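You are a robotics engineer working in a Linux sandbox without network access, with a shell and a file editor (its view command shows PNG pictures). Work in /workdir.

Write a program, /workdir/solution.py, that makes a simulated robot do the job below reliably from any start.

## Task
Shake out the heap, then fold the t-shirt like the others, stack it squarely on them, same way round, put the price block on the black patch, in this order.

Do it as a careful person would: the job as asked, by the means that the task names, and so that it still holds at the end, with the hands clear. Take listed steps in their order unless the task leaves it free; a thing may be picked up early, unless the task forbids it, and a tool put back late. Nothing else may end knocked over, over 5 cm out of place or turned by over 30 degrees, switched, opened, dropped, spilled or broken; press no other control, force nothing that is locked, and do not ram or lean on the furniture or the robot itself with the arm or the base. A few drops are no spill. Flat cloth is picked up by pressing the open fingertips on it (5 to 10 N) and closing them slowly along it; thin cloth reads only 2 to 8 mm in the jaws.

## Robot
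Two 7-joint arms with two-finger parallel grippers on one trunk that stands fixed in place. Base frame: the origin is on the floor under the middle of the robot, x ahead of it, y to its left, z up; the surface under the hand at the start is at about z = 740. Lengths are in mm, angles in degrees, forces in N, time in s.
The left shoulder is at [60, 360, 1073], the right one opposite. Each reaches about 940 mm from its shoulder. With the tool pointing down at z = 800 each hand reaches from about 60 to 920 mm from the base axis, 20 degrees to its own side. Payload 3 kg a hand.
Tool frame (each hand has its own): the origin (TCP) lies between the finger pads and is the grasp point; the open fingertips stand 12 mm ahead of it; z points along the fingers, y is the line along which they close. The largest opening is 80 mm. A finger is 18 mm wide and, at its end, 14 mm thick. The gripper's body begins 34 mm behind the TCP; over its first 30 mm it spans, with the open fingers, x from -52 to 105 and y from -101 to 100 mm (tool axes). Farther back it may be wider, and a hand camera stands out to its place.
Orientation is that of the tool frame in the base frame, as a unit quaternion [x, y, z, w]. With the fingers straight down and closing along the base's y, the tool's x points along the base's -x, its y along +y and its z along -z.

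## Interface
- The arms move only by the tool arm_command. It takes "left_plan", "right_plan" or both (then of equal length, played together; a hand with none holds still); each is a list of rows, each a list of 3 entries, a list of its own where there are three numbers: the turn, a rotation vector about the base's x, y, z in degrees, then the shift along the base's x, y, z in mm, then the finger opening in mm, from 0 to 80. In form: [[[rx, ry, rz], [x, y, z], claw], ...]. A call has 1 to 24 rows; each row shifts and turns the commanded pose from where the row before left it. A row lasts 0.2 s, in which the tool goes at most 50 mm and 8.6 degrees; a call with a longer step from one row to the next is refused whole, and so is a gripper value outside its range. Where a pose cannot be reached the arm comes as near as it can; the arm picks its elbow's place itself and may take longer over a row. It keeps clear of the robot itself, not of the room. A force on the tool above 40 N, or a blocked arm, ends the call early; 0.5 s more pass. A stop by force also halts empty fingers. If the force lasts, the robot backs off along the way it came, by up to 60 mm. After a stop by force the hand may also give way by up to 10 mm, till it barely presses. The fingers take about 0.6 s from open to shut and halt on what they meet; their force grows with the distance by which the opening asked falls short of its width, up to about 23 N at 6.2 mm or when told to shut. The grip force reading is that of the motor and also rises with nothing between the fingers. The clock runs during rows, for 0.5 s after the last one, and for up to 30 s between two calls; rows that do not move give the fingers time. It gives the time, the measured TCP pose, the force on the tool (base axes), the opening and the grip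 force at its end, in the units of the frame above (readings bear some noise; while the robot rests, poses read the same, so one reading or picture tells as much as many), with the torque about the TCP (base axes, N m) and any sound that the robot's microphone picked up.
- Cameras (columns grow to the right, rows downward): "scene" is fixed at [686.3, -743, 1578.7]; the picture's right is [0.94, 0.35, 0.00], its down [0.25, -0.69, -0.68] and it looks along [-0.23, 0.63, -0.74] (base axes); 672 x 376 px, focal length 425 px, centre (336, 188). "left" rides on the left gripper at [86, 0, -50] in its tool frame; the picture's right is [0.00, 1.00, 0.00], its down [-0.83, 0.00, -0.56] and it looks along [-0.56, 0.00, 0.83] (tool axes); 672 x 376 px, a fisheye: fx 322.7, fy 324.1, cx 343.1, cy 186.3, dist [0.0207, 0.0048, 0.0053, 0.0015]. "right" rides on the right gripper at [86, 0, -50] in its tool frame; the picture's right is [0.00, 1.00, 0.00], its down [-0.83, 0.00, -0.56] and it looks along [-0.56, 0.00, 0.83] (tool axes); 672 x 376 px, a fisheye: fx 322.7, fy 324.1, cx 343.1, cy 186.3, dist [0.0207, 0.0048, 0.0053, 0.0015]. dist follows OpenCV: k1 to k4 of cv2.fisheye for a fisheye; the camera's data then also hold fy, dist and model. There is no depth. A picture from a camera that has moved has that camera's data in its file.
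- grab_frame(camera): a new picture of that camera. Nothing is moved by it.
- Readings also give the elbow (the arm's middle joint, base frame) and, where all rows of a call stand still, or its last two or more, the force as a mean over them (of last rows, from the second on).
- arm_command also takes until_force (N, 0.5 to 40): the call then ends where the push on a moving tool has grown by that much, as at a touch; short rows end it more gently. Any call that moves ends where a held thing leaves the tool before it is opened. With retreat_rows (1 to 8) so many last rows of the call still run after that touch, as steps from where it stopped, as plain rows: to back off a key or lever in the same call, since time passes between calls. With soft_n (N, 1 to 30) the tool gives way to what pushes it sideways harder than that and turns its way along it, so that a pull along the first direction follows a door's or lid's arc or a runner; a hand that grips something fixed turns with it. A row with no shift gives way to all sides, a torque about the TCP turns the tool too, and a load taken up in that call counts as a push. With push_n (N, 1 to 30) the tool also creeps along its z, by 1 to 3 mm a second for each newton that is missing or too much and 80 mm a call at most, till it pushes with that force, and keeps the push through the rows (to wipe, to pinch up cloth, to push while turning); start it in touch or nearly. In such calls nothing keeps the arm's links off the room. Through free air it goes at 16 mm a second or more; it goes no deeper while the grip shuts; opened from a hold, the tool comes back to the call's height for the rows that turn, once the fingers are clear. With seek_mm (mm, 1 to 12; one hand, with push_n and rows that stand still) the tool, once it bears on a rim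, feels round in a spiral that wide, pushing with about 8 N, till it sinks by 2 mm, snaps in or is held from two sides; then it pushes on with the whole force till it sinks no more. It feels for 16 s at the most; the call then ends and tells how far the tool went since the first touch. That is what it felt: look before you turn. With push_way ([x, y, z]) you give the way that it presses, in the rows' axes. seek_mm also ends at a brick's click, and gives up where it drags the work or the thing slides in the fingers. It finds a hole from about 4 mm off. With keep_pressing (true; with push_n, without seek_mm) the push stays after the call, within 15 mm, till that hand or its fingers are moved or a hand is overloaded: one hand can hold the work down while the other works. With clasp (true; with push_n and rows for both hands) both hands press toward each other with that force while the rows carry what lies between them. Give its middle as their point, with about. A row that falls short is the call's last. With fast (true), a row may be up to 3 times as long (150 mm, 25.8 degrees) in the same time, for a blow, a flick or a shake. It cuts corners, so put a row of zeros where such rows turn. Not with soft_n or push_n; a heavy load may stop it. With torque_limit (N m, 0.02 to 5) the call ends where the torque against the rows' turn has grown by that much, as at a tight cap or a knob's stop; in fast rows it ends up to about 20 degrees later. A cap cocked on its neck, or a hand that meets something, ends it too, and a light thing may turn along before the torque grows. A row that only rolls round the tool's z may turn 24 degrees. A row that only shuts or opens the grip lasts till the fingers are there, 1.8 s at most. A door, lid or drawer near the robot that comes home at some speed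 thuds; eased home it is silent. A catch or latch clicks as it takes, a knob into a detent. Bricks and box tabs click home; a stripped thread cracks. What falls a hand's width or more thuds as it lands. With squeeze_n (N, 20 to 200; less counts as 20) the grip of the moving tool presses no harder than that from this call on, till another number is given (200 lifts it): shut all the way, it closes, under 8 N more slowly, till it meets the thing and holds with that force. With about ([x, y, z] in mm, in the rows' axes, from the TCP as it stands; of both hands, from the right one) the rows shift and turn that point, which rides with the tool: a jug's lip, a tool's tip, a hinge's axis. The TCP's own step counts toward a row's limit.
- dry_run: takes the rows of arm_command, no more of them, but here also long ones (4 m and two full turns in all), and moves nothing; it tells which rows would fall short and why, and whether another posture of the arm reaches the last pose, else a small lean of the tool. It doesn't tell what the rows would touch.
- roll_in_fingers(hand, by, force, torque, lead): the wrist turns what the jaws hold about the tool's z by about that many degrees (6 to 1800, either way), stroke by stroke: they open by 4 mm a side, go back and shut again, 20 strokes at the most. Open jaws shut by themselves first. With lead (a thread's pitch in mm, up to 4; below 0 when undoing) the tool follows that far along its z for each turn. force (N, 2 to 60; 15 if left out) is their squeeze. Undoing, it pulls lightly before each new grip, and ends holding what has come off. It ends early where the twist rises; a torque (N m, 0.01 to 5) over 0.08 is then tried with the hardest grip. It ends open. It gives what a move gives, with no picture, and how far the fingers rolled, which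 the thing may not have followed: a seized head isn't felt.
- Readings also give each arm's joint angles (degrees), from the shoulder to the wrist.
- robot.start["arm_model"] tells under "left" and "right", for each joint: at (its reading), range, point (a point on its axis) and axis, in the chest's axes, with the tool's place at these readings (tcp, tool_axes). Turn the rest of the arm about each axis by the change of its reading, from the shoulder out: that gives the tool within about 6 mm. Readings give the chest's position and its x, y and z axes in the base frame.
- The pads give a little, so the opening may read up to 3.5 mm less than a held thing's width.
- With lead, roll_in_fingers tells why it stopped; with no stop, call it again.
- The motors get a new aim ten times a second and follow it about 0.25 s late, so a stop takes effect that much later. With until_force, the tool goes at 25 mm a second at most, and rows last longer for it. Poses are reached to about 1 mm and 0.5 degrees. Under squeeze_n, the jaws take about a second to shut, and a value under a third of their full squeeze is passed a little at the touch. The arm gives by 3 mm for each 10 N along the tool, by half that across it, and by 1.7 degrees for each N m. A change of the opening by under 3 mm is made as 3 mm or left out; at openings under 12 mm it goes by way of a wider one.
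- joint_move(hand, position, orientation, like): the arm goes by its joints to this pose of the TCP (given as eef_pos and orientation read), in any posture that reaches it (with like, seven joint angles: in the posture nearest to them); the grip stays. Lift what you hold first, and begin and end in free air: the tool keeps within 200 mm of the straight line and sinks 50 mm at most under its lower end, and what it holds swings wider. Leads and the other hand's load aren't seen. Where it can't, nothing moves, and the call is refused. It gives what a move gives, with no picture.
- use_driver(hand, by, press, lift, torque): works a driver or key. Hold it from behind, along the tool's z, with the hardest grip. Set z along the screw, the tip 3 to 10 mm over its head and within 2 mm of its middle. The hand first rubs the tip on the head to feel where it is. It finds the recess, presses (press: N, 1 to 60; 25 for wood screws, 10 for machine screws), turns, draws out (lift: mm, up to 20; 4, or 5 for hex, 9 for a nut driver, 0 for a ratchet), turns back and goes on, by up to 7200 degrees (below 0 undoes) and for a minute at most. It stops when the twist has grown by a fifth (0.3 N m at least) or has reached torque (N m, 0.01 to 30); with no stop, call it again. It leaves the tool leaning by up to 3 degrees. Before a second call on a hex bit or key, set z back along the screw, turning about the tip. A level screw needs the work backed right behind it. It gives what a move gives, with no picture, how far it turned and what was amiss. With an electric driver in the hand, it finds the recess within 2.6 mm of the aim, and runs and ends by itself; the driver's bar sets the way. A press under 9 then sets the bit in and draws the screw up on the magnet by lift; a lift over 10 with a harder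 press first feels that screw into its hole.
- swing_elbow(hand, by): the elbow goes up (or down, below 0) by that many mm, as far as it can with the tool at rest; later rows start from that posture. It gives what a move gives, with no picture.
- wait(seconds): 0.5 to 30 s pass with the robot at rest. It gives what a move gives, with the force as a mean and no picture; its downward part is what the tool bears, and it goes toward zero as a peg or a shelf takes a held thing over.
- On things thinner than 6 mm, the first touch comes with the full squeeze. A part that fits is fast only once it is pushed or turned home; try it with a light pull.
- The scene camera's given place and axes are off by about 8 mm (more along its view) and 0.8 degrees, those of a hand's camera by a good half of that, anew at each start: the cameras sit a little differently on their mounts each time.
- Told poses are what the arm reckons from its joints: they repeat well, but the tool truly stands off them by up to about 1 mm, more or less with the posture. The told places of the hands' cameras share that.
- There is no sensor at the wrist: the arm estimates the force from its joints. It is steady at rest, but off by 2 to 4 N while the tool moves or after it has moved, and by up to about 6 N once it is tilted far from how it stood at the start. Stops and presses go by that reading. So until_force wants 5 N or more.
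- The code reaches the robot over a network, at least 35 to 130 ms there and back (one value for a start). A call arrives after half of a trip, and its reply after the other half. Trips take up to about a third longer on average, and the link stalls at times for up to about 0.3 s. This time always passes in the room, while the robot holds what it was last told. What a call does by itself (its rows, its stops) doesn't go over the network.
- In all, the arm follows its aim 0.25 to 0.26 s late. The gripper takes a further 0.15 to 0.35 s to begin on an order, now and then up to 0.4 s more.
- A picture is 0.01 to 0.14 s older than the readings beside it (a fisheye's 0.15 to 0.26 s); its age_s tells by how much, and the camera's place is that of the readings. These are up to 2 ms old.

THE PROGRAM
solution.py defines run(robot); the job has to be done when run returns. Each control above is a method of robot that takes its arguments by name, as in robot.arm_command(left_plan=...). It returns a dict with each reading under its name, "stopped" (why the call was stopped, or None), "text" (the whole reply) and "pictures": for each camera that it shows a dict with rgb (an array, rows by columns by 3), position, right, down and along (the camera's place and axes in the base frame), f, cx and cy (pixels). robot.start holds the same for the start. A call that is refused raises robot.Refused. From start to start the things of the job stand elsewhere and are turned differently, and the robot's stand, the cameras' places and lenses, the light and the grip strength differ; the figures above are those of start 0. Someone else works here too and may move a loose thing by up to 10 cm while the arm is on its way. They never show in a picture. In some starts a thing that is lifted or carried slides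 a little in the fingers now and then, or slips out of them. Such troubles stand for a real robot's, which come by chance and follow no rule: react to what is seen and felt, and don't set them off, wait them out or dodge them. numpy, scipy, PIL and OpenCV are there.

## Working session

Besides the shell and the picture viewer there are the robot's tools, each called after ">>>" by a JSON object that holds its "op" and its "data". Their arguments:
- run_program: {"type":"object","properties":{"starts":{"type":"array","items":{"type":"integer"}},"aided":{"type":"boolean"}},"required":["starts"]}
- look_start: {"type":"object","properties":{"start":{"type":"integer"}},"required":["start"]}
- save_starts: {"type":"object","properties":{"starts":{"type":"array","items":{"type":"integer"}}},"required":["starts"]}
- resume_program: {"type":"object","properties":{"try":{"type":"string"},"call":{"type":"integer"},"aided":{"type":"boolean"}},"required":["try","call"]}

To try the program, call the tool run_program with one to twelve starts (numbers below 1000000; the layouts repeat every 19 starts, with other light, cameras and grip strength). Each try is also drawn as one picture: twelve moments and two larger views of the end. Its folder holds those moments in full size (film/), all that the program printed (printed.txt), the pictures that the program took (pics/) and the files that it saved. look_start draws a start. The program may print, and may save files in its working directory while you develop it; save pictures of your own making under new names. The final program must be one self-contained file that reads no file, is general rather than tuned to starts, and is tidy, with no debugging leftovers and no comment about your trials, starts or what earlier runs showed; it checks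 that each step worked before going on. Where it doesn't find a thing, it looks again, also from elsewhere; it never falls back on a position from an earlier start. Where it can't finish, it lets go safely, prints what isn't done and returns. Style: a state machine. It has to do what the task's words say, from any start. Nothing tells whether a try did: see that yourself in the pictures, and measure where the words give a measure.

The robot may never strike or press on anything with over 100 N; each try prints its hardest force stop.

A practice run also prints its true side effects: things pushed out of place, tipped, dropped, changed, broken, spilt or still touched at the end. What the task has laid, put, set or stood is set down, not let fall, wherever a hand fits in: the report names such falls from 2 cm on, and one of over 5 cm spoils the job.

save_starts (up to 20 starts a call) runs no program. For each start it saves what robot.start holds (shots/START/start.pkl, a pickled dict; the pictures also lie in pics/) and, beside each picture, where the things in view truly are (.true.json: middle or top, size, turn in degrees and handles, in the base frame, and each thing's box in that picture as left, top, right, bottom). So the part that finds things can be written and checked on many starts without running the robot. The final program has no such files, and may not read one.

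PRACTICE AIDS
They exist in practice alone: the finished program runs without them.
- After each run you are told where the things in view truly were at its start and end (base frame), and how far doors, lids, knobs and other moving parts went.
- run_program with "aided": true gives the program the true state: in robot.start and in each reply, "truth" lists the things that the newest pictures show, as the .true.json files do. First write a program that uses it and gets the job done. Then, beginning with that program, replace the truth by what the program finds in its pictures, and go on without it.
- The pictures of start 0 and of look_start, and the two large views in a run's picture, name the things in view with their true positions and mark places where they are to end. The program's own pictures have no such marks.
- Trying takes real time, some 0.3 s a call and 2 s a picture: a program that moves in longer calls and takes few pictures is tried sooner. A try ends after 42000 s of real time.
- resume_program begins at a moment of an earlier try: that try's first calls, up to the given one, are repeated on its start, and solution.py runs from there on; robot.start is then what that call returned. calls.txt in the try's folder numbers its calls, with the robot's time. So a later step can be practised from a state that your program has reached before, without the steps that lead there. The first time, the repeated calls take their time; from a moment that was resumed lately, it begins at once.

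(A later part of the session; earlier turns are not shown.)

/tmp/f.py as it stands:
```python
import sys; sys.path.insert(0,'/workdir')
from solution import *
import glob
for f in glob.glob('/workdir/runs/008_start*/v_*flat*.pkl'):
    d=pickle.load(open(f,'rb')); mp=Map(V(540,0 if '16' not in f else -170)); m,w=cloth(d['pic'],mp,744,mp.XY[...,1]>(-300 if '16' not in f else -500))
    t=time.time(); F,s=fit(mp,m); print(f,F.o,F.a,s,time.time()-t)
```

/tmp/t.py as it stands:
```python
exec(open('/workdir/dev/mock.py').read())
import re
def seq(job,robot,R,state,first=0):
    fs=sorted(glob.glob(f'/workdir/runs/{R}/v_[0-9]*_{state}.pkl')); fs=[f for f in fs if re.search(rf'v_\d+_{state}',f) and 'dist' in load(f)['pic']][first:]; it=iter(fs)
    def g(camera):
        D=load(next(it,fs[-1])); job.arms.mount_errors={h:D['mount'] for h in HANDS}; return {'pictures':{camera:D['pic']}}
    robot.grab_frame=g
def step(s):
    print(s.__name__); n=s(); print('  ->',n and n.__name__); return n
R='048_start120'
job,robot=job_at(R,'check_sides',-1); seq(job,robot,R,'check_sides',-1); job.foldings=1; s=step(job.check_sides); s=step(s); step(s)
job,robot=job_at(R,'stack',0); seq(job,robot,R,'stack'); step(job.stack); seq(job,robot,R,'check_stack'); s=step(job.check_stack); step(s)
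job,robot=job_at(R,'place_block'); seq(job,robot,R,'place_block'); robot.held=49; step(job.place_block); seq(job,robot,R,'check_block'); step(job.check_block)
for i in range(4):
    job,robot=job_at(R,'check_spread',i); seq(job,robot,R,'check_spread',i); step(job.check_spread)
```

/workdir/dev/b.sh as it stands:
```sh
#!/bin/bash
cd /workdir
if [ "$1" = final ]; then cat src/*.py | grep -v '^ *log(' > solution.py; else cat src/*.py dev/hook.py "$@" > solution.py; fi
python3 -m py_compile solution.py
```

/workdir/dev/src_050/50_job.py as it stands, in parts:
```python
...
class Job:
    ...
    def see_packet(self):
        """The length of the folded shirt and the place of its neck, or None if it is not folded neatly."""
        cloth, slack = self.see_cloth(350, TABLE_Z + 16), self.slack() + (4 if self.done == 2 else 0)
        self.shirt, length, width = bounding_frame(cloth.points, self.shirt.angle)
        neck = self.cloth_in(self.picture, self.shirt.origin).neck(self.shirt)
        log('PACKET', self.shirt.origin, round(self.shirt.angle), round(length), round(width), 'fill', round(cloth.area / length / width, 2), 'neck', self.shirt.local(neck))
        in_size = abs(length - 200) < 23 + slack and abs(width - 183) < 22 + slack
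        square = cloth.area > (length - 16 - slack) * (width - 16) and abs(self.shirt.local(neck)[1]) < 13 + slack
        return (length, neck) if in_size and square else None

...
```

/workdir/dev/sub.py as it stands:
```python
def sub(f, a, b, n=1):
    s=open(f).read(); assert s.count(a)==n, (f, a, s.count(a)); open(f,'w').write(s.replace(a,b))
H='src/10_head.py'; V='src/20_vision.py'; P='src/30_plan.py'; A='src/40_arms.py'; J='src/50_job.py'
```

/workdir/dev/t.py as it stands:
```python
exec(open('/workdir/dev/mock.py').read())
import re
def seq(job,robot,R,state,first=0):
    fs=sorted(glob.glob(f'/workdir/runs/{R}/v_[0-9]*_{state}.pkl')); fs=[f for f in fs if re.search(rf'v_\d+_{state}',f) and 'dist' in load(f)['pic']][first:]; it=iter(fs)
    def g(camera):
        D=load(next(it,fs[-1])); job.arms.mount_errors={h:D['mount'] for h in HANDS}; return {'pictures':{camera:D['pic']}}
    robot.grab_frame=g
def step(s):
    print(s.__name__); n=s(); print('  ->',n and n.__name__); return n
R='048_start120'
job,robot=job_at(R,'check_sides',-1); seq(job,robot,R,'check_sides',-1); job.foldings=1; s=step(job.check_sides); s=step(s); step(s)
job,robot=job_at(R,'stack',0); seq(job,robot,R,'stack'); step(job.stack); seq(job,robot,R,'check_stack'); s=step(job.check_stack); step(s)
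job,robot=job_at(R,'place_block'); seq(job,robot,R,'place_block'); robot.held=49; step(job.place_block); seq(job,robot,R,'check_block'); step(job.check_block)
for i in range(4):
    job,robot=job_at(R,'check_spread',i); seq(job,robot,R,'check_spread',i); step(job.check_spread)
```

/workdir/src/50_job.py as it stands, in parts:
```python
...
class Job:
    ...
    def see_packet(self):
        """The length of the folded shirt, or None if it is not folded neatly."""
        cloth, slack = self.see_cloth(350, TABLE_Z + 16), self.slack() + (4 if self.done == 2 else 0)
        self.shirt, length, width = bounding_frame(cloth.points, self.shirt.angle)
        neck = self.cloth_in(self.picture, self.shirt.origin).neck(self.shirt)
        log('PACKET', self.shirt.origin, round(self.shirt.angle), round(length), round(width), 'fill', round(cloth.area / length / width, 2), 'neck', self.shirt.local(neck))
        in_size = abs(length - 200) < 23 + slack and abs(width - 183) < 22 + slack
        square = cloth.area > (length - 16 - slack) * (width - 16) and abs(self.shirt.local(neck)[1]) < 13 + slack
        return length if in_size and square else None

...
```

```bash
cd /workdir && python3 - <<'E'
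exec(open('dev/sub.py').read())
sub(J,'"""The length of the folded shirt, or None if it is not folded neatly."""','"""The length of the folded shirt and the place of its neck, or None if it is not folded neatly."""')
sub(J,'return length if in_size and square else None','return (length, neck) if in_size and square else None')
E
sed -n 274,442p src/50_job.py
```

```text
    # -------- moving the board

    def board_is_home(self, within):
        board, home = self.board, self.layout.home
        return norm(board.point(BOARD_MIDDLE) - home.point(BOARD_MIDDLE)) < within and abs(wrap(board.angle - home.angle)) < .65 * within

    def slide_board(self, goal, left_is_free):
        """Push the board by an edge where the right hand can get behind it, or else drag it."""
        board, turn = self.board, wrap(goal.angle - self.board.angle)
        ahead, left = Frame(board.point(BOARD_MIDDLE), board.angle + turn / 2).local(goal.point(BOARD_MIDDLE))
        side, pushing = np.sign(left), None
        if ahead > 2 * abs(left):
            def pushing(frame, clear):
                return upright_on(frame, BOARD[0] - 11 - clear, 0, TABLE_Z + 17)
        elif abs(left) > abs(ahead) and pushable(board) and pushable(goal) and (left > 0 or left_is_free):
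            place = BOARD_MIDDLE + np.clip((400 * turn - side * BOARD[2] * ahead) / left, -60, 60)    # turns it as wanted

            def pushing(frame, clear):
                return Pose(at(frame.point(place, -side * (BOARD[2] + 11 + clear)), TABLE_Z + 17),
                            frame.angle - 90 * side, 18 * side * frame.left, 80)
        poses = between(board, goal)
        path = pushing and [pushing(board, 20)] + [pushing(poses[i], 0) for i in range(len(poses.angle))] + [pushing(goal, 20)]
        log('SLIDE', board.origin, round(board.angle), '->', goal.origin, round(goal.angle), 'push' if path else 'drag')
        self.slides += 1
        if path and all(gap(Frame(pose.position[:2], pose.yaw), OPEN_FINGERS, self.layout.block, BLOCK) > 12 for pose in path):
            self.push_board(path)
        else:
            self.drag_board(goal, -8 * side, gently=ahead > abs(left))
        self.board = goal

    def push_board(self, path):
        arms = self.arms
        self.bring(RIGHT, lifted(path[0], 140))
        arms.to({RIGHT: lifted(path[0], 60)}).to({RIGHT: lifted(path[0], 18)}).to({RIGHT: path[0]}, 5).to({RIGHT: path[1]}, 7)
        for pose in path[2:]:
            arms.to({RIGHT: pose}, 15)
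        arms.to({RIGHT: lifted(path[-1], 125)}).go()

    def drag_board(self, goal, aside, gently):
        """Press both fingertips on the black patch and draw the board along."""
        arms, (force, pace) = self.arms, (15, 10) if gently else (21, 22)
        start, end = (upright_on(frame, PRESS_ON_BOARD, aside, BOARD_Z + 10)._replace(opening=66) for frame in (self.board, goal))
        self.bring(RIGHT, lifted(start, 135))
        arms.to({RIGHT: lifted(start, 55)}).to({RIGHT: lifted(start, 22)}).to({RIGHT: lifted(start, 7)}, 5).to({RIGHT: start}, 2).go()
        arms.grip([RIGHT], 66).grip([RIGHT], 66).grip([RIGHT], 66).go(push_n=15)
        if arms.position(RIGHT)[2] < start.position[2] - 8:
            raise Trouble('the fingers do not bear on the board')
        arms.to({RIGHT: lifted(end, arms.position(RIGHT)[2] - start.position[2])}, pace).go(push_n=force)
        arms.to({RIGHT: lifted(end, 35)}).shift([RIGHT], at(-15 * goal.ahead, 90)).go()

    # -------- moving the price block

    def move_block(self, block, spot, tilts=None):
        """Take the block, by its ends if the stack leaves room for that, and set it down on a spot.

        tilts are those of the fingers at both ends of the way; far enough apart, they roll it onto its next face."""
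        arms, board = self.arms, self.board
        grips = [(jaw_yaw(block.ahead, board.angle), 2 * BLOCK[1]), (jaw_yaw(block.left, board.angle), 2 * BLOCK[2])]
        yaw, width = max(grips, key=lambda grip: min(gap(Frame(block.origin, grip[0]), GRIPPER, board.moved(PILE_ON_BOARD), FOLDED), 15))
        ends = np.array([block.origin, spot.origin])
        first, last = tilts or 2 * [-max(norm(reaching(RIGHT, at(point, 765), UPRIGHT)) for point in ends)]
        off_board = board.distance(BOARD, ends)
        foot, new_foot = np.where(off_board < 0, BOARD_Z, TABLE_Z)
        hold = 29 if 0 <= off_board[0] < 65 else 20     # beside the board, the fingertips stay above it
        new_yaw = spot.angle + (yaw - grips[0][0] if new_foot == TABLE_Z else 0)

        def check_held():
            if abs(arms.width(RIGHT) + 1 - width) > 5:
                raise Trouble('the price block is not in the fingers')
        arms.to({RIGHT: Pose(at(block.origin, 890), yaw, first * way(yaw), 80)}).go()
        if not (self.block_fell or price_shows(arms.picture(RIGHT), at(block.origin, foot + BLOCK_HEIGHT), (20, 0, 0), (0, 20, 0))):
            raise Trouble('the price block has moved')
        arms.to({RIGHT: Pose(at(block.origin, foot + 70))}).go()
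        arms.to({RIGHT: Pose(at(block.origin, foot + hold))}, 5).go(until_force=10)
        if arms.position(RIGHT)[2] > foot + hold + 4:
            raise Trouble('something is in the way of the fingers')
        arms.grip([RIGHT], width - 10).go()
        check_held()
        (ahead, left), z = board.local(ends).T, BOARD_Z + hold + 20
        for point in (block.origin, board.point(ahead.min(), left.max())):      # round the corner of the stack
            arms.to({RIGHT: Pose(at(point, z))}, 15)
        try:
            arms.to({RIGHT: Pose(at(spot.origin, z), new_yaw, last * way(new_yaw))}, 25).shift([RIGHT], vec(0, 0, -5)).go()
            check_held()
        except Trouble:
            self.block_fell = True
            raise
        finally:
            self.layout.block = Frame(arms.position(RIGHT)[:2], spot.angle + 90)
        arms.to({RIGHT: Pose(at(spot.origin, new_foot + hold - 5))}, 3).go(until_force=7)
        arms.grip([RIGHT], 72).shift([RIGHT], vec(0, 0, 90), 30).go()

    # -------- states: finding things and spreading the shirt

    def survey(self):
        arms, pictures = self.arms, []
        shift = 30 * (self.visits[self.survey] - 1) % 120
        for x, lean in ((440 + shift, UPRIGHT), (400 + shift, vec(-25, 0))):
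            arms.to({hand: Pose(vec(x, 250 * SIDE[hand], 1200 - shift), 0, lean, 80) for hand in HANDS}).go()
            pictures += [arms.picture(hand) for hand in HANDS]
        middle = vec(600, -150)
        boards, blocks = ([found for found in (find(picture, middle, 640) for picture in pictures[::-1]) if found]
                          for find in (find_board, find_block))
        self.board = boards[0] if boards else Frame(middle, 0)
        home = self.see_board()
        block = blocks[0] if blocks else self.search(find_block, home.point(0, 150), 300, 'price block')
        heaps = []
        for picture in pictures:
            with suppress(Trouble):
                heaps.append(self.cloth_in(picture, picture.position[:2] + (250, 0), TABLE_Z + 30))
        if not heaps:
            raise Trouble('the heap is not to be seen')
        heap = max(heaps, key=lambda cloth: (cloth.whole, -norm(cloth.centre - cloth.view.picture.position[:2]))).centre
        on_table = [*home.corners(BOARD), home.point(ROOM_BEHIND), block.origin, *(heap + 60 * way(np.arange(0, 360, 90)))]
        self.layout = Layout(find_table(pictures, np.array(on_table)), home, block)
        self.work = self.layout.work_frame()
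        self.shirt = Frame(heap, self.work.angle)
        return self.check_spread

    def check_spread(self):
        """Go on once the shirt lies open, face down, with its hem away from the robot; else choose where to take it."""
        work, cloth = self.work, self.see_cloth(480 if self.cloth else 380)
        self.shirt, overlap = cloth.fit_shirt()
        self.done = 0
        hem, cuffs = cloth.hem(), cloth.cuffs(work.ahead)
        if not hem and overlap > .92:
            hem = self.shirt.moved(_HALF_SHIRT[1, 0]), 2 * _HALF_SHIRT[1, 1]
        log('SPREAD', self.shirt.origin, round(self.shirt.angle), round(overlap, 3), hem and (hem[0].origin, round(hem[0].angle), round(hem[1])), 'cuffs', cuffs, 'print', cloth.print_area, 'margin', round(self.layout.folding_margin(self.shirt)))
        if hem and not self.calibrated and self.visits[self.calibrate] < 3:
            return self.calibrate
        hem_away = hem[0].ahead @ work.ahead if hem else 0
        if hem_away > .5:
            if cloth.print_area > 700:
                return self.turn_face_down(hem[0])
            if overlap > .88 and self.layout.folding_margin(self.shirt) > -25:
                self.done, self.tucks = 1, 0
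                self.foldings += 1
                return self.next_fold()
        elif cuffs and self.take_both(cuffs, BY_THE_CUFFS):
            return self.shake_out
        if abs(hem_away) > .5 and self.take_both([hem[0].point(0, side * hem[1] / 2) for side in (1, -1)], BY_THE_HEM):
            return self.shake_out
        return self.take_one()

    def calibrate(self):
        """Look at the flat shirt from several sides, to find out how the hand cameras sit on their mounts."""
        pictures = {hand: [self.look(self.cloth.centre, height, hand, turn * SIDE[hand]) for height, turn in ((400, -60), (340, 55))]
                    for hand in HANDS}
        self.arms.mount_errors, self.calibrated = mount_errors(self.cloth, pictures), True
        return self.check_spread

    def take_both(self, corners, hanging):
        """Share two corners out between the hands, if both are in reach."""
        self.grabs, self.hanging = dict(zip(HANDS, sorted(corners, key=lambda corner: -corner @ self.work.left))), hanging
        return (all(330 < span(hand, corner) < 850 for hand, corner in self.grabs.items())
                and unit(self.grabs[LEFT] - self.grabs[RIGHT]) @ self.work.left > .45 and self.fresh_grabs())

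    def take_one(self):
        """Choose a corner that sticks out, best that of a cuff."""
        cloth = self.cloth
        cuffs = cloth.cuff_corners()

        def merit(corner):
            point, bluntness = corner
            is_cuff = any(norm(point - cuff) < 5 for cuff in cuffs)
            reach = span(nearer_hand(point), point)
            return (norm(point - cloth.centre) - 200 * bluntness + 50 * is_cuff - 3 * max(0, reach - 800, 330 - reach)
                    - 3 * max(0, 15 - self.layout.on_table(point)))
```

```bash
cd /workdir && diff dev/src_053/50_job.py src/50_job.py; for f in 10_head 20_vision 30_plan 40_arms; do diff dev/src_053/$f.py src/$f.py; done; ls runs/053_start171 | head -150 | tr '\n' ' '
```

```text
5c5
< MOST_VISITS, MOST_TROUBLES = 40, 10     # for any one state
---
> MOST_VISITS, MOST_TROUBLES = 60, 10     # for any one state
10,17c10,15
< SLEEVE_FOLD = 94
< SLEEVE_SHIFT = 15
< HEM_TARGET = (182, 28)
< HEM_COMB = 18
< LAY_END = 24
< SHOULDER_DROP = 172
< ROLL_TILTS = (-36, 18)
< SPLAY = {LEFT: 12, RIGHT: 7}       # hands that work side by side lean away from each other
---
> SLEEVE_FOLD = 94        # a sleeve is turned over a line this far from the shirt's middle,
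> SLEEVE_SHIFT = 15       # and set down this much nearer to the collar
> HEM_TARGET = (182, 28)  # where a corner of the hem is set down
> LAY_END = 24            # the fingers hold the folded shirt this far inside its fold,
> SHOULDER_DROP = 172     # and its shoulders hang this far below them
> ROLL_TILTS = (-36, 18)  # tilting the fingers from one to the other rolls the block toward the robot
64c62
<         except (Trouble, self.arms.robot.Refused) as trouble:
---
>         except (Trouble, ValueError, self.arms.robot.Refused) as trouble:   # ValueError: an outline that can't be measured
161c159
<         """The length of the folded shirt, or None if it is not folded neatly."""
---
>         """The length of the folded shirt and the place of its neck, or None if it is not folded neatly."""
168c166
<         return length if in_size and square else None
---
>         return (length, neck) if in_size and square else None
170,171c168,169
<     def see_skew(self, hands):
<         """By what angle the folded shirt, which hangs by its fold from this frame, will land turned to the left."""
---
>     def see_shoulders(self, hands):
>         """How far to the left the shoulders of the folded shirt are, as it hangs by its fold from this frame."""
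174c172
<             view = TopView(self.arms.picture(hand), hands.origin, self.arms.position(hand)[2] - SHOULDER_DROP, 160)
---
>             view = TopView(self.arms.picture(hand), hands.origin, self.arms.position(hand)[2] - SHOULDER_DROP, 160, step=1)
176c174,177
<             shoulders.append(side * (side * hands.local(view.xy[green])[:, 1]).max(initial=60))
---
>             if not green.any():
>                 raise Trouble('the shirt does not hang from the hands')
>             points = hands.local(view.xy[green])
>             shoulders.append(points[np.argmax(points @ (.5, side)), 1])
178c179
<         return np.clip(math.degrees((1.8 * np.mean(shoulders) + 2.5) / SHOULDER_DROP), -7, 7)
---
>         return np.mean(shoulders)
235a237,251
>     def lift_packet(self, neck):
>         """Lift the folded shirt by its fold. Gives half the hands' distance, and the angle by which it hangs to the left."""
>         arms, ends = self.arms, self.far_ends(150)
>         fold = Frame((ends[LEFT] + ends[RIGHT]) / 2, heading(ends[LEFT] - ends[RIGHT]) - 90)
>         half = norm(ends[LEFT] - fold.origin) + 2
>         self.pinch_side_by_side(ends, 755, 40, {**SPLAY, RIGHT: 0})     # the pile is on the right
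>         bulkier = arms.width(LEFT) - arms.width(RIGHT)                  # it hangs toward the hand that gathers more cloth
>         for back, z in ((20, 830), (60, 895), (100, 945), (100, 1020)):
>             arms.to(abreast(fold.moved(-back), half, z, 0), 30)
>         arms.go()
>         arms.robot.wait(seconds=1)                                      # lets it stop swinging
>         log(arms.robot.grab_frame(camera='scene') and '')
>         aside = self.see_shoulders(fold.moved(-100)) + .45 * fold.local(neck)[1] + 3.5 * bulkier + 1
>         return half, np.clip(math.degrees(aside / SHOULDER_DROP), -7, 7)
> 
286c302
<             self.drag_board(goal, 15 if ahead > abs(left) else 21, -8 * side)
---
>             self.drag_board(goal, -8 * side, gently=ahead > abs(left))
297c313
<     def drag_board(self, goal, force, aside):
---
>     def drag_board(self, goal, aside, gently):
299c315
<         arms = self.arms
---
>         arms, (force, pace) = self.arms, (15, 10) if gently else (21, 22)
306c322
<         arms.to({RIGHT: lifted(end, arms.position(RIGHT)[2] - start.position[2])}, 22).go(push_n=force)
---
>         arms.to({RIGHT: lifted(end, arms.position(RIGHT)[2] - start.position[2])}, pace).go(push_n=force)
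525c541
<         self.turn_over({hand: shirt.point(HEM_TARGET[0], side * HEM_TARGET[1])}, 764, .75, HEM_COMB)
---
>         self.turn_over({hand: shirt.point(HEM_TARGET[0], side * HEM_TARGET[1])}, 764, .75, 18)
585c601
<         pile = self.pile = bounding_frame(self.bare_pile.points, self.board.angle)[0]
---
>         self.pile = bounding_frame(self.bare_pile.points, self.board.angle)[0]
587,588c603,604
<         length = self.see_packet()
<         if not length:
---
>         packet = self.see_packet()
>         if not packet:
590,604c606,607
<         ends = self.far_ends(150)
<         fold = Frame((ends[LEFT] + ends[RIGHT]) / 2, heading(ends[LEFT] - ends[RIGHT]) - 90)
<         half = norm(ends[LEFT] - fold.origin)
<         self.pinch_side_by_side(ends, 755, 40, {**SPLAY, RIGHT: 0})     # the pile is on the right
< 
<         def both(frame, ahead, z, tilt=0):
<             tilt = np.clip((span(RIGHT, frame.point(ahead, -half)) - 370) / 10, 0, tilt)    # keeps the right wrist bent
<             return {hand: Pose(at(frame.point(ahead, side * (half + 2)), z), frame.angle - 90 * side,
<                                frame.ahead * tilt - SPLAY[hand] * side * frame.left)
<                     for hand, side in SIDE.items()}
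<         for back, z in ((20, 830), (60, 895), (100, 945), (100, 1020)):
<             arms.to(both(fold, -back, z), 30)
<         arms.go()
<         arms.robot.wait(seconds=1)      # lets the shirt stop swinging
<         log(arms.robot.grab_frame(camera='scene') and '')
---
>         length, neck = packet
>         half, skew = self.lift_packet(neck)
606,608c609,611
<         pile = pile.moved(end, 0, -self.see_skew(fold.moved(-100))).moved(-end)     # so that the collar lands in the middle
<         beyond = 120 + min(0, *(910 - span(hand, pile.point(120, side * half)) for hand, side in SIDE.items()))
<         arms.to(both(pile, 40, 1025, 15), 30).to(both(pile, beyond, 1015, 30), 20).go()
---
>         course = self.pile.moved(end, 0, -skew).moved(-end)
>         beyond = 120 + min(0, *(910 - span(hand, course.point(120, side * half)) for hand, side in SIDE.items()))
>         arms.to(abreast(course.moved(40), half, 1025, 15), 30).to(abreast(course.moved(beyond), half, 1015, 30), 20).go()
612c615
<             arms.to(both(pile, ahead, z, tilt), 20)
---
>             arms.to(abreast(course.moved(ahead), half, z, tilt), 20)
615c618
<         self.release({hand: at(-15 * pile.ahead, 8) for hand in HANDS})
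---
>         self.release({hand: at(-15 * course.ahead, 8) for hand in HANDS})
626c629
<         cloth, pile = self.see_pile(PILE_Z + 12), self.pile
---
>         cloth, pile = self.see_pile(PILE_Z + 4), self.pile
631c634
<         if max(overhang + 4, *np.abs(print_at - PRINT_ON_PILE), *np.abs(neck_at - NECK_ON_PILE)) > 16 + self.slack():
---
>         if max(overhang, *np.abs(print_at - PRINT_ON_PILE), *np.abs(neck_at - NECK_ON_PILE)) > 15 + self.slack():
41c41
< PRINT_ON_PILE, NECK_ON_PILE = (-51, 0), (84, 0)
---
> PRINT_ON_PILE, NECK_ON_PILE = (-50, 1), (87, 1)
7a8
> SPLAY = {LEFT: 12, RIGHT: 7}    # hands that work side by side lean away from each other
43a45,51
> 
> 
> def abreast(frame, half, z, tilt):
>     """Poses of both hands to either side of a frame, tilted ahead no further than keeps the right wrist bent."""
>     tilt = np.clip((span(RIGHT, frame.point(0, -half)) - 370) / 10, 0, tilt)
>     return {hand: Pose(at(frame.point(0, side * half), z), frame.angle - 90 * side, frame.ahead * tilt - SPLAY[hand] * side * frame.left)
>             for hand, side in SIDE.items()}
calls.txt film film.png job_011_check_spread.pkl job_039_check_spread.pkl job_054_check_spread.pkl job_072_check_spread.pkl job_084_check_sides.pkl job_096_check_sides.pkl job_108_check_sides.pkl job_120_check_sides.pkl job_123_check_strip.pkl job_132_check_packet.pkl job_143_fetch_board.pkl job_150_fetch_board.pkl job_164_fetch_board.pkl job_167_stack.pkl job_192_check_stack.pkl job_195_return_board.pkl job_202_return_board.pkl job_213_return_board.pkl job_216_place_block.pkl job_234_place_block.pkl job_257_place_block.pkl job_282_place_block.pkl job_302_check_block.pkl log.txt pics printed.txt solution.py v_01_survey.pkl v_02_survey.pkl v_03_survey.pkl v_04_survey.pkl v_05_survey.pkl v_06_check_spread.pkl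 v_07_draw_out.pkl v_08_draw_out.pkl v_09_draw_out.pkl v_10_check_spread.pkl v_11_calibrate.pkl v_12_calibrate.pkl v_13_calibrate.pkl v_14_calibrate.pkl v_15_check_spread.pkl v_16_shake_out.pkl v_17_check_spread.pkl v_18_fold_corner.pkl v_19_check_sides.pkl v_20_fold_corner.pkl v_21_check_sides.pkl v_22_fold_sleeve.pkl v_23_check_sides.pkl v_24_fold_sleeve.pkl v_25_check_sides.pkl v_26_fold_half.pkl v_27_check_packet.pkl v_28_check_packet.pkl v_29_check_packet.pkl v_30_fetch_board.pkl v_31_fetch_board.pkl v_32_fetch_board.pkl v_33_fetch_board.pkl v_34_stack.pkl v_35_stack.pkl v_36_stack.pkl v_37_stack.pkl v_38_stack.pkl v_39_stack.pkl v_40_stack.pkl v_41_stack.pkl v_42_check_stack.pkl v_43_return_board.pkl v_44_return_board.pkl v_45_return_board.pkl v_46_place_block.pkl v_47_place_block.pkl v_48_place_block.pkl v_49_place_block.pkl v_50_place_block.pkl v_51_right_block.pkl v_52_right_block.pkl v_53_right_block.pkl v_54_place_block.pkl v_55_place_block.pkl v_56_check_block.pkl v_57_check_block.pkl 
```

```bash
cd /workdir && sed -i "s/R='048_start120'/R='053_start171'/" dev/t.py && dev/b.sh /tmp/stop.py dev/full.py && python3 dev/t.py 2>&1 | grep -v '^      go' | tail -50
```

```text
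check_sides
    SIDES [17. 10.] [(-150, 99, -79), (-95, 96, -80), (-40, 90, -77), (15, 85, -76), (70, 82, -77), (125, 75, -78), (180, 70, -69)]
  -> check_strip
check_strip
    STRAIGHT [594.  36.] 0.1 170 [(-150, 90, -87), (-95, 88, -85), (-40, 82, -83), (15, 80, -81), (70, 77, -82), (125, 71, -80), (180, 65, -68)] 195 collar 0 hem 140
  -> fold_half
fold_half
  -> check_packet
stack
    PILE [ 612. -284.] 2.0
    PACKET [506.  37.] -2 188 173 fill 0.92 neck [-82.  -3.]
    
    SKEW [129.1, -83.3]
    
    
  -> check_stack
check_stack
    STACK [-94. -95.] [106.  90.] print 4160 [-50.  -0.] neck [93.  2.]
  -> return_board
return_board
    HOME [ 34. 132.] 0.0
    SLIDE [ 446. -279.] 0 -> [ 452. -411.] 0 push
  -> return_board
place_block
  -> check_block
check_block
    BLOCK [-4.  1.] -90
    
  -> None
check_spread
    SPREAD [749. 162.] -20 0.224 None cuffs None print 1324 margin -118
  -> draw_out
check_spread
    SPREAD [572.  33.] 89 0.684 (array([713.,  43.]), 2, 274) cuffs (array([718., -94.]), array([434., 238.])) print 52 margin -42
  -> shake_out
check_spread
    SPREAD [573.  30.] 87 0.683 (array([712.,  45.]), 3, 272) cuffs (array([718., -91.]), array([434., 239.])) print 0 margin -42
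  -> shake_out
check_spread
    SPREAD [579.  30.] 1 0.952 (array([773.,  37.]), 2, 266) cuffs (array([532., 220.]), array([778., -96.])) print 0 margin 30
  -> fold_corner
```

```bash
cd /workdir && cat src/10_head.py src/40_arms.py
```

```text
"""Shake out a t-shirt, fold it, stack it on the pile and put the price block on its patch.

The shirt is spread face down with its hem away from the robot, its sides are folded in and its
hem is brought up to the collar. Both hands then lift it by the fold and lay it, front up, on the
pile. Only one arm reaches the pile where it stands, so its board is slid between the arms for
that step and slid home again. Lengths are in mm, angles in degrees, all in the base frame.
"""
import math
from collections import Counter, namedtuple
from contextlib import suppress

import cv2
import numpy as np
from scipy import ndimage as ndi
from scipy.optimize import least_squares
from scipy.spatial.transform import Rotation

HANDS = LEFT, RIGHT = 'left', 'right'
OTHER = {LEFT: RIGHT, RIGHT: LEFT}
SIDE = {LEFT: 1, RIGHT: -1}
SHOULDER = {LEFT: np.array([60., 360., 1073.]), RIGHT: np.array([60., -360., 1073.])}
CAMERA_IN_TOOL = (86, 0, -50)
CAMERA_PITCH = 34

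TABLE_Z = 740
BOARD_Z = 754
BLOCK_HEIGHT = 30
PILE_Z = 793
SHELF_Z, SHELF_DEPTH = 1300, 360    # a wrist stays below this, or this far from the wall

# Rectangles are (back, front, half width) in the frame of their thing.
PATCH = (-35, 35, 50)
BOARD = (-45, 285, 110)             # in the frame of the patch
PILE_ON_BOARD = 165
BOARD_MIDDLE = 120
PRESS_ON_BOARD = -15
ROOM_BEHIND = 610                   # the table goes on at least this far from the patch
TRAIL = .09                         # its turn for each mm that it is dragged sideways by the patch
BLOCK = (-25, 25, 15)
FOLDED = (-100, 100, 90)
PRINT_ON_PILE, NECK_ON_PILE = (-50, 1), (87, 1)
OPEN_FINGERS = (-12, 12, 58)
GRIPPER = (-105, 52, 101)

# The spread shirt, from its middle: (toward the hem, to the side).
COLLAR_POINT = (-195, 50)
_HALF_SHIRT = np.array([(195, 0), (195, 142), (-37, 142), (-29, 178), (-95, 210), (-153, 128),
                        COLLAR_POINT, (-182, 28), (-179, 0)], float)
_NECK_LINE = _HALF_SHIRT[:4:-1]
SHIRT = np.vstack([_HALF_SHIRT, _HALF_SHIRT[::-1] * (1, -1)])


class Trouble(Exception):
    """A step could not be carried out."""


# ---------------------------------------------------------------- geometry

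def vec(*values):
    return np.array(values, float)


def at(point, z):
    return vec(point[0], point[1], z)


def norm(v):
    return np.linalg.norm(v, axis=-1)


def unit(v):
    return v / (norm(v) + 1e-9)


def way(angle):
    return np.stack([np.cos(np.radians(angle)), np.sin(np.radians(angle))], -1)


def heading(v):
    return math.degrees(math.atan2(v[1], v[0]))


def wrap(angle, period=360):
    return (angle + period / 2) % period - period / 2


class Frame:
    """A place and a heading on the table, or an array of them; coordinates are (ahead, left)."""

    def __init__(self, origin, angle):
        self.origin, self.angle = np.array(origin, float), angle
        self.ahead, self.left = way(angle), way(angle + 90)

    def __getitem__(self, index):
        return Frame(self.origin[index], self.angle[index])

    def point(self, ahead, left=0):
        return self.origin + np.multiply(ahead, self.ahead) + np.multiply(left, self.left)

    def points(self, local):
        return self.point(local[..., :1], local[..., 1:])

    def local(self, points):
        d = points - self.origin
        return np.stack([(d * self.ahead).sum(-1), (d * self.left).sum(-1)], -1)

    def moved(self, ahead=0, left=0, turn=0):
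        return Frame(self.point(ahead, left), self.angle + turn)

    def corners(self, rect):
        return [self.point(a, side * rect[2]) for a in rect[:2] for side in (1, -1)]

    def distance(self, rect, points):
        """How far points lie outside a rectangle of this frame; below 0 inside it."""
        p = self.local(points)
        a = np.abs(p[..., 0] - (rect[0] + rect[1]) / 2) - (rect[1] - rect[0]) / 2
        b = np.abs(p[..., 1]) - rect[2]
        return np.hypot(a.clip(0), b.clip(0)) + np.maximum(a, b).clip(None, 0)


def bounding_frame(points, near_angle):
    """The smallest rectangle round points: its frame, its length and its width."""
    centre, _, angle = cv2.minAreaRect(points.astype('f4'))
    frame = Frame(centre, near_angle + wrap(angle - near_angle, 90))
    return (frame, *np.ptp(frame.local(points), axis=0))


def long_axis(points):
    return heading(np.linalg.eigh(np.cov(points.T))[1][:, 1])


def span(hand, point):
    """Level distance from a hand's shoulder."""
    return norm(point[..., :2] - SHOULDER[hand][:2])


def bearing(hand, point):
    return heading(point[:2] - SHOULDER[hand][:2])


def nearer_hand(point):
    return min(HANDS, key=lambda hand: span(hand, point))


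def jaw_yaw(direction, near):
    """The yaw nearest to near at which the jaws close along a direction."""
    return near + wrap(heading(direction) - 90 - near, 180)


# ---------------------------------------------------------------- moving the arms

# The fingers point down and close across yaw; their tips lean by the level vector lean (degrees).
# What is left out stays as it is.
Pose = namedtuple('Pose', 'position yaw lean opening', defaults=(None,) * 4)
UPRIGHT = vec(0, 0)
SPLAY = {LEFT: 12, RIGHT: 7}    # hands that work side by side lean away from each other


def rotation_of(yaw, lean):
    return (Rotation.from_rotvec([lean[1], -lean[0], 0], degrees=True)
            * Rotation.from_euler('z', yaw, degrees=True) * Rotation.from_quat([0, 1, 0, 0]))


def wrist_of(position, lean):
    return position - 207 * rotation_of(0, lean).apply([0, 0, 1])


def stretch(hand, position, lean):
    """The distance from shoulder to wrist that a pose of the tool asks for."""
    axis = rotation_of(0, lean).apply([0, 0, 1])
    wrist = wrist_of(position, lean) - SHOULDER[hand]
    along = wrist @ axis
    return math.hypot(along, norm(wrist - along * axis) - 88)


def reaching(hand, position, lean):
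    """The lean, turned outward or inward no more than the arm's reach asks for."""
    change = way(bearing(hand, position)) * (1 if span(hand, position) > 500 else -1)
    leans = (lean + degrees * change for degrees in range(50))
    return next((each for each in leans if 240 < stretch(hand, position, each) < 705), lean)


def lifted(pose, by):
    return pose._replace(position=pose.position + (0, 0, by))


def upright_on(frame, ahead, left, z):
    """A pose of the right hand with level fingertips across a frame, leaning only to keep its wrist bent and in reach."""
    point = frame.point(ahead, left)
    tilts = np.arange(np.clip((span(RIGHT, point) - 560) / 14, -15, 0), 25)
    tilt = next((t for t in tilts if stretch(RIGHT, at(point, z), t * frame.ahead) < 700), 25)
    return Pose(at(point, z + abs(tilt) / 9), frame.angle, tilt * frame.ahead, 80)


def abreast(frame, half, z, tilt):
    """Poses of both hands to either side of a frame, tilted ahead no further than keeps the right wrist bent."""
    tilt = np.clip((span(RIGHT, frame.point(0, -half)) - 370) / 10, 0, tilt)
    return {hand: Pose(at(frame.point(0, side * half), z), frame.angle - 90 * side, frame.ahead * tilt - SPLAY[hand] * side * frame.left)
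            for hand, side in SIDE.items()}


def looking(hand, target, height, layout, turn=0):
    """A pose from which the hand's camera looks down on a place, as steeply as it can."""
    yaw = bearing(hand, target) + turn
    for slant in range(4, 60, 2):
        lean = way(yaw) * (slant + 3 - CAMERA_PITCH)
        camera = at(target - way(yaw) * height * math.tan(math.radians(slant)), TABLE_Z + height)
        position = camera - rotation_of(yaw, lean).apply(CAMERA_IN_TOOL)
        if stretch(hand, position, lean) < 690 and (layout is None or layout.headroom(wrist_of(position, lean)) > 0):
            break
    return Pose(position, yaw, lean, 80)


class Arms:
    """Gathers straight moves of one hand or both into rows, and runs them."""

    def __init__(self, robot):
        self.robot = robot
        self.aim = {hand: Pose(yaw=0, opening=80) for hand in HANDS}
        self.mount_errors = {hand: np.zeros(6) for hand in HANDS}
        self.take(robot.start)

    def take(self, reading):
        """Carry on from where the hands are."""
        self.reading, self.steps = reading, []
        for hand in HANDS:
            rotation = Rotation.from_quat(reading[hand + '_orientation'])
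            axis = rotation.apply([0, 0, 1])
            lean = unit(axis[:2]) * math.degrees(math.atan2(norm(axis[:2]), -axis[2]))
            turn = (rotation_of(self.aim[hand].yaw, lean).inv() * rotation).as_rotvec(degrees=True)[2]
            self.aim[hand] = Pose(vec(*reading[hand + '_eef_pos']), self.aim[hand].yaw - turn, lean, self.aim[hand].opening)
        self.reached = dict(self.aim)

    def forget(self):
        """Drop the moves gathered so far."""
        self.aim, self.steps = dict(self.reached), []

    def position(self, hand):
        return self.aim[hand].position

    def width(self, hand):
        return self.reading[hand + '_width']

    def to(self, goals, pace=45):
        """Add a move to goals (hand: Pose), at no more than pace mm a row, and slowly down to the table."""
        starts, ends, count = dict(self.aim), {}, 1
        for hand, goal in goals.items():
            end = Pose(*(old if new is None else new for old, new in zip(starts[hand], goal)))
            end = ends[hand] = end._replace(lean=reaching(hand, end.position, end.lean))
            turn = math.hypot(end.yaw - starts[hand].yaw, norm(end.lean - starts[hand].lean))
            travel = end.position - starts[hand].position
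            sinking = -travel[2] / 12 if end.position[2] < PILE_Z + 12 else 0
            count = max(count, math.ceil(max(norm(travel) / pace, turn / 7.5, sinking)))
        for share in np.arange(1, count + 1) / count:
            step = {}
            for hand, end in ends.items():
                before = self.aim[hand]
                now = self.aim[hand] = Pose(*(a + share * (b - a) for a, b in zip(starts[hand][:3], end)), end.opening)
                turn = rotation_of(now.yaw, now.lean) * rotation_of(before.yaw, before.lean).inv()
                step[hand] = [turn.as_rotvec(degrees=True).tolist(), (now.position - before.position).tolist(), float(now.opening)]
            self.steps.append((step, dict(self.aim)))
        return self

    def shift(self, hands, offset, pace=45):
        return self.to({hand: Pose(self.position(hand) + offset) for hand in hands}, pace)

    def rise(self, hands, z):
        low = {hand: Pose(at(self.position(hand), z)) for hand in hands if self.position(hand)[2] < z}
        return self.to(low) if low else self

    def grip(self, hands, opening):
        return self.to({hand: Pose(opening=opening) for hand in hands})

    def go(self, **options):
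        """Run the gathered moves, and check that the hands got there."""
        steps, goal = self.steps, dict(self.aim)
        for first in range(0, len(steps), 24):
            part = steps[first:first + 24]
            plans = {hand + '_plan': [step.get(hand, [[0, 0, 0], [0, 0, 0], float(aim[hand].opening)]) for step, aim in part]
                     for hand in HANDS if any(hand in step for step, _ in part)}
            verdict = self.robot.dry_run(**plans)['text']
            in_step = len(plans) == 2 and 'the other arm' in verdict      # a dry run takes the other arm to stand still
            if 'fall short' in verdict and not in_step:
                self.forget()
                raise Trouble('a move is out of reach')
            reading = self.robot.arm_command(**plans, **options)
            self.aim = dict(part[-1][1])
            self.take(reading)
            if self.reading['stopped']:
                if 'until_force' in options:
                    return
                raise Trouble(self.reading['stopped'])
        if any(norm(self.position(hand) - goal[hand].position) > 25 for hand in HANDS):
            raise Trouble('a hand did not get to its place')

    def straighten(self):
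        """Undo the twist of an arm whose elbow has drifted aside or whose wrist has turned over."""
        for hand, side in SIDE.items():
            joints, aim = self.reading[hand + '_joint angles'], self.aim[hand]
            if abs(joints[2]) > 22 or abs(joints[4]) > 90:
                facing = bearing(hand, wrist_of(aim.position, aim.lean))
                plain = [-side * facing, 15, 0, joints[3], 0, abs(joints[5]), side * (aim.yaw - facing)]
                with suppress(self.robot.Refused):
                    self.take(self.robot.joint_move(hand=hand, position=self.reading[hand + '_eef_pos'],
                                                    orientation=self.reading[hand + '_orientation'], like=plain))

    def picture(self, hand):
        return Picture(self.robot.grab_frame(camera=hand)['pictures'][hand], self.mount_errors[hand])
```

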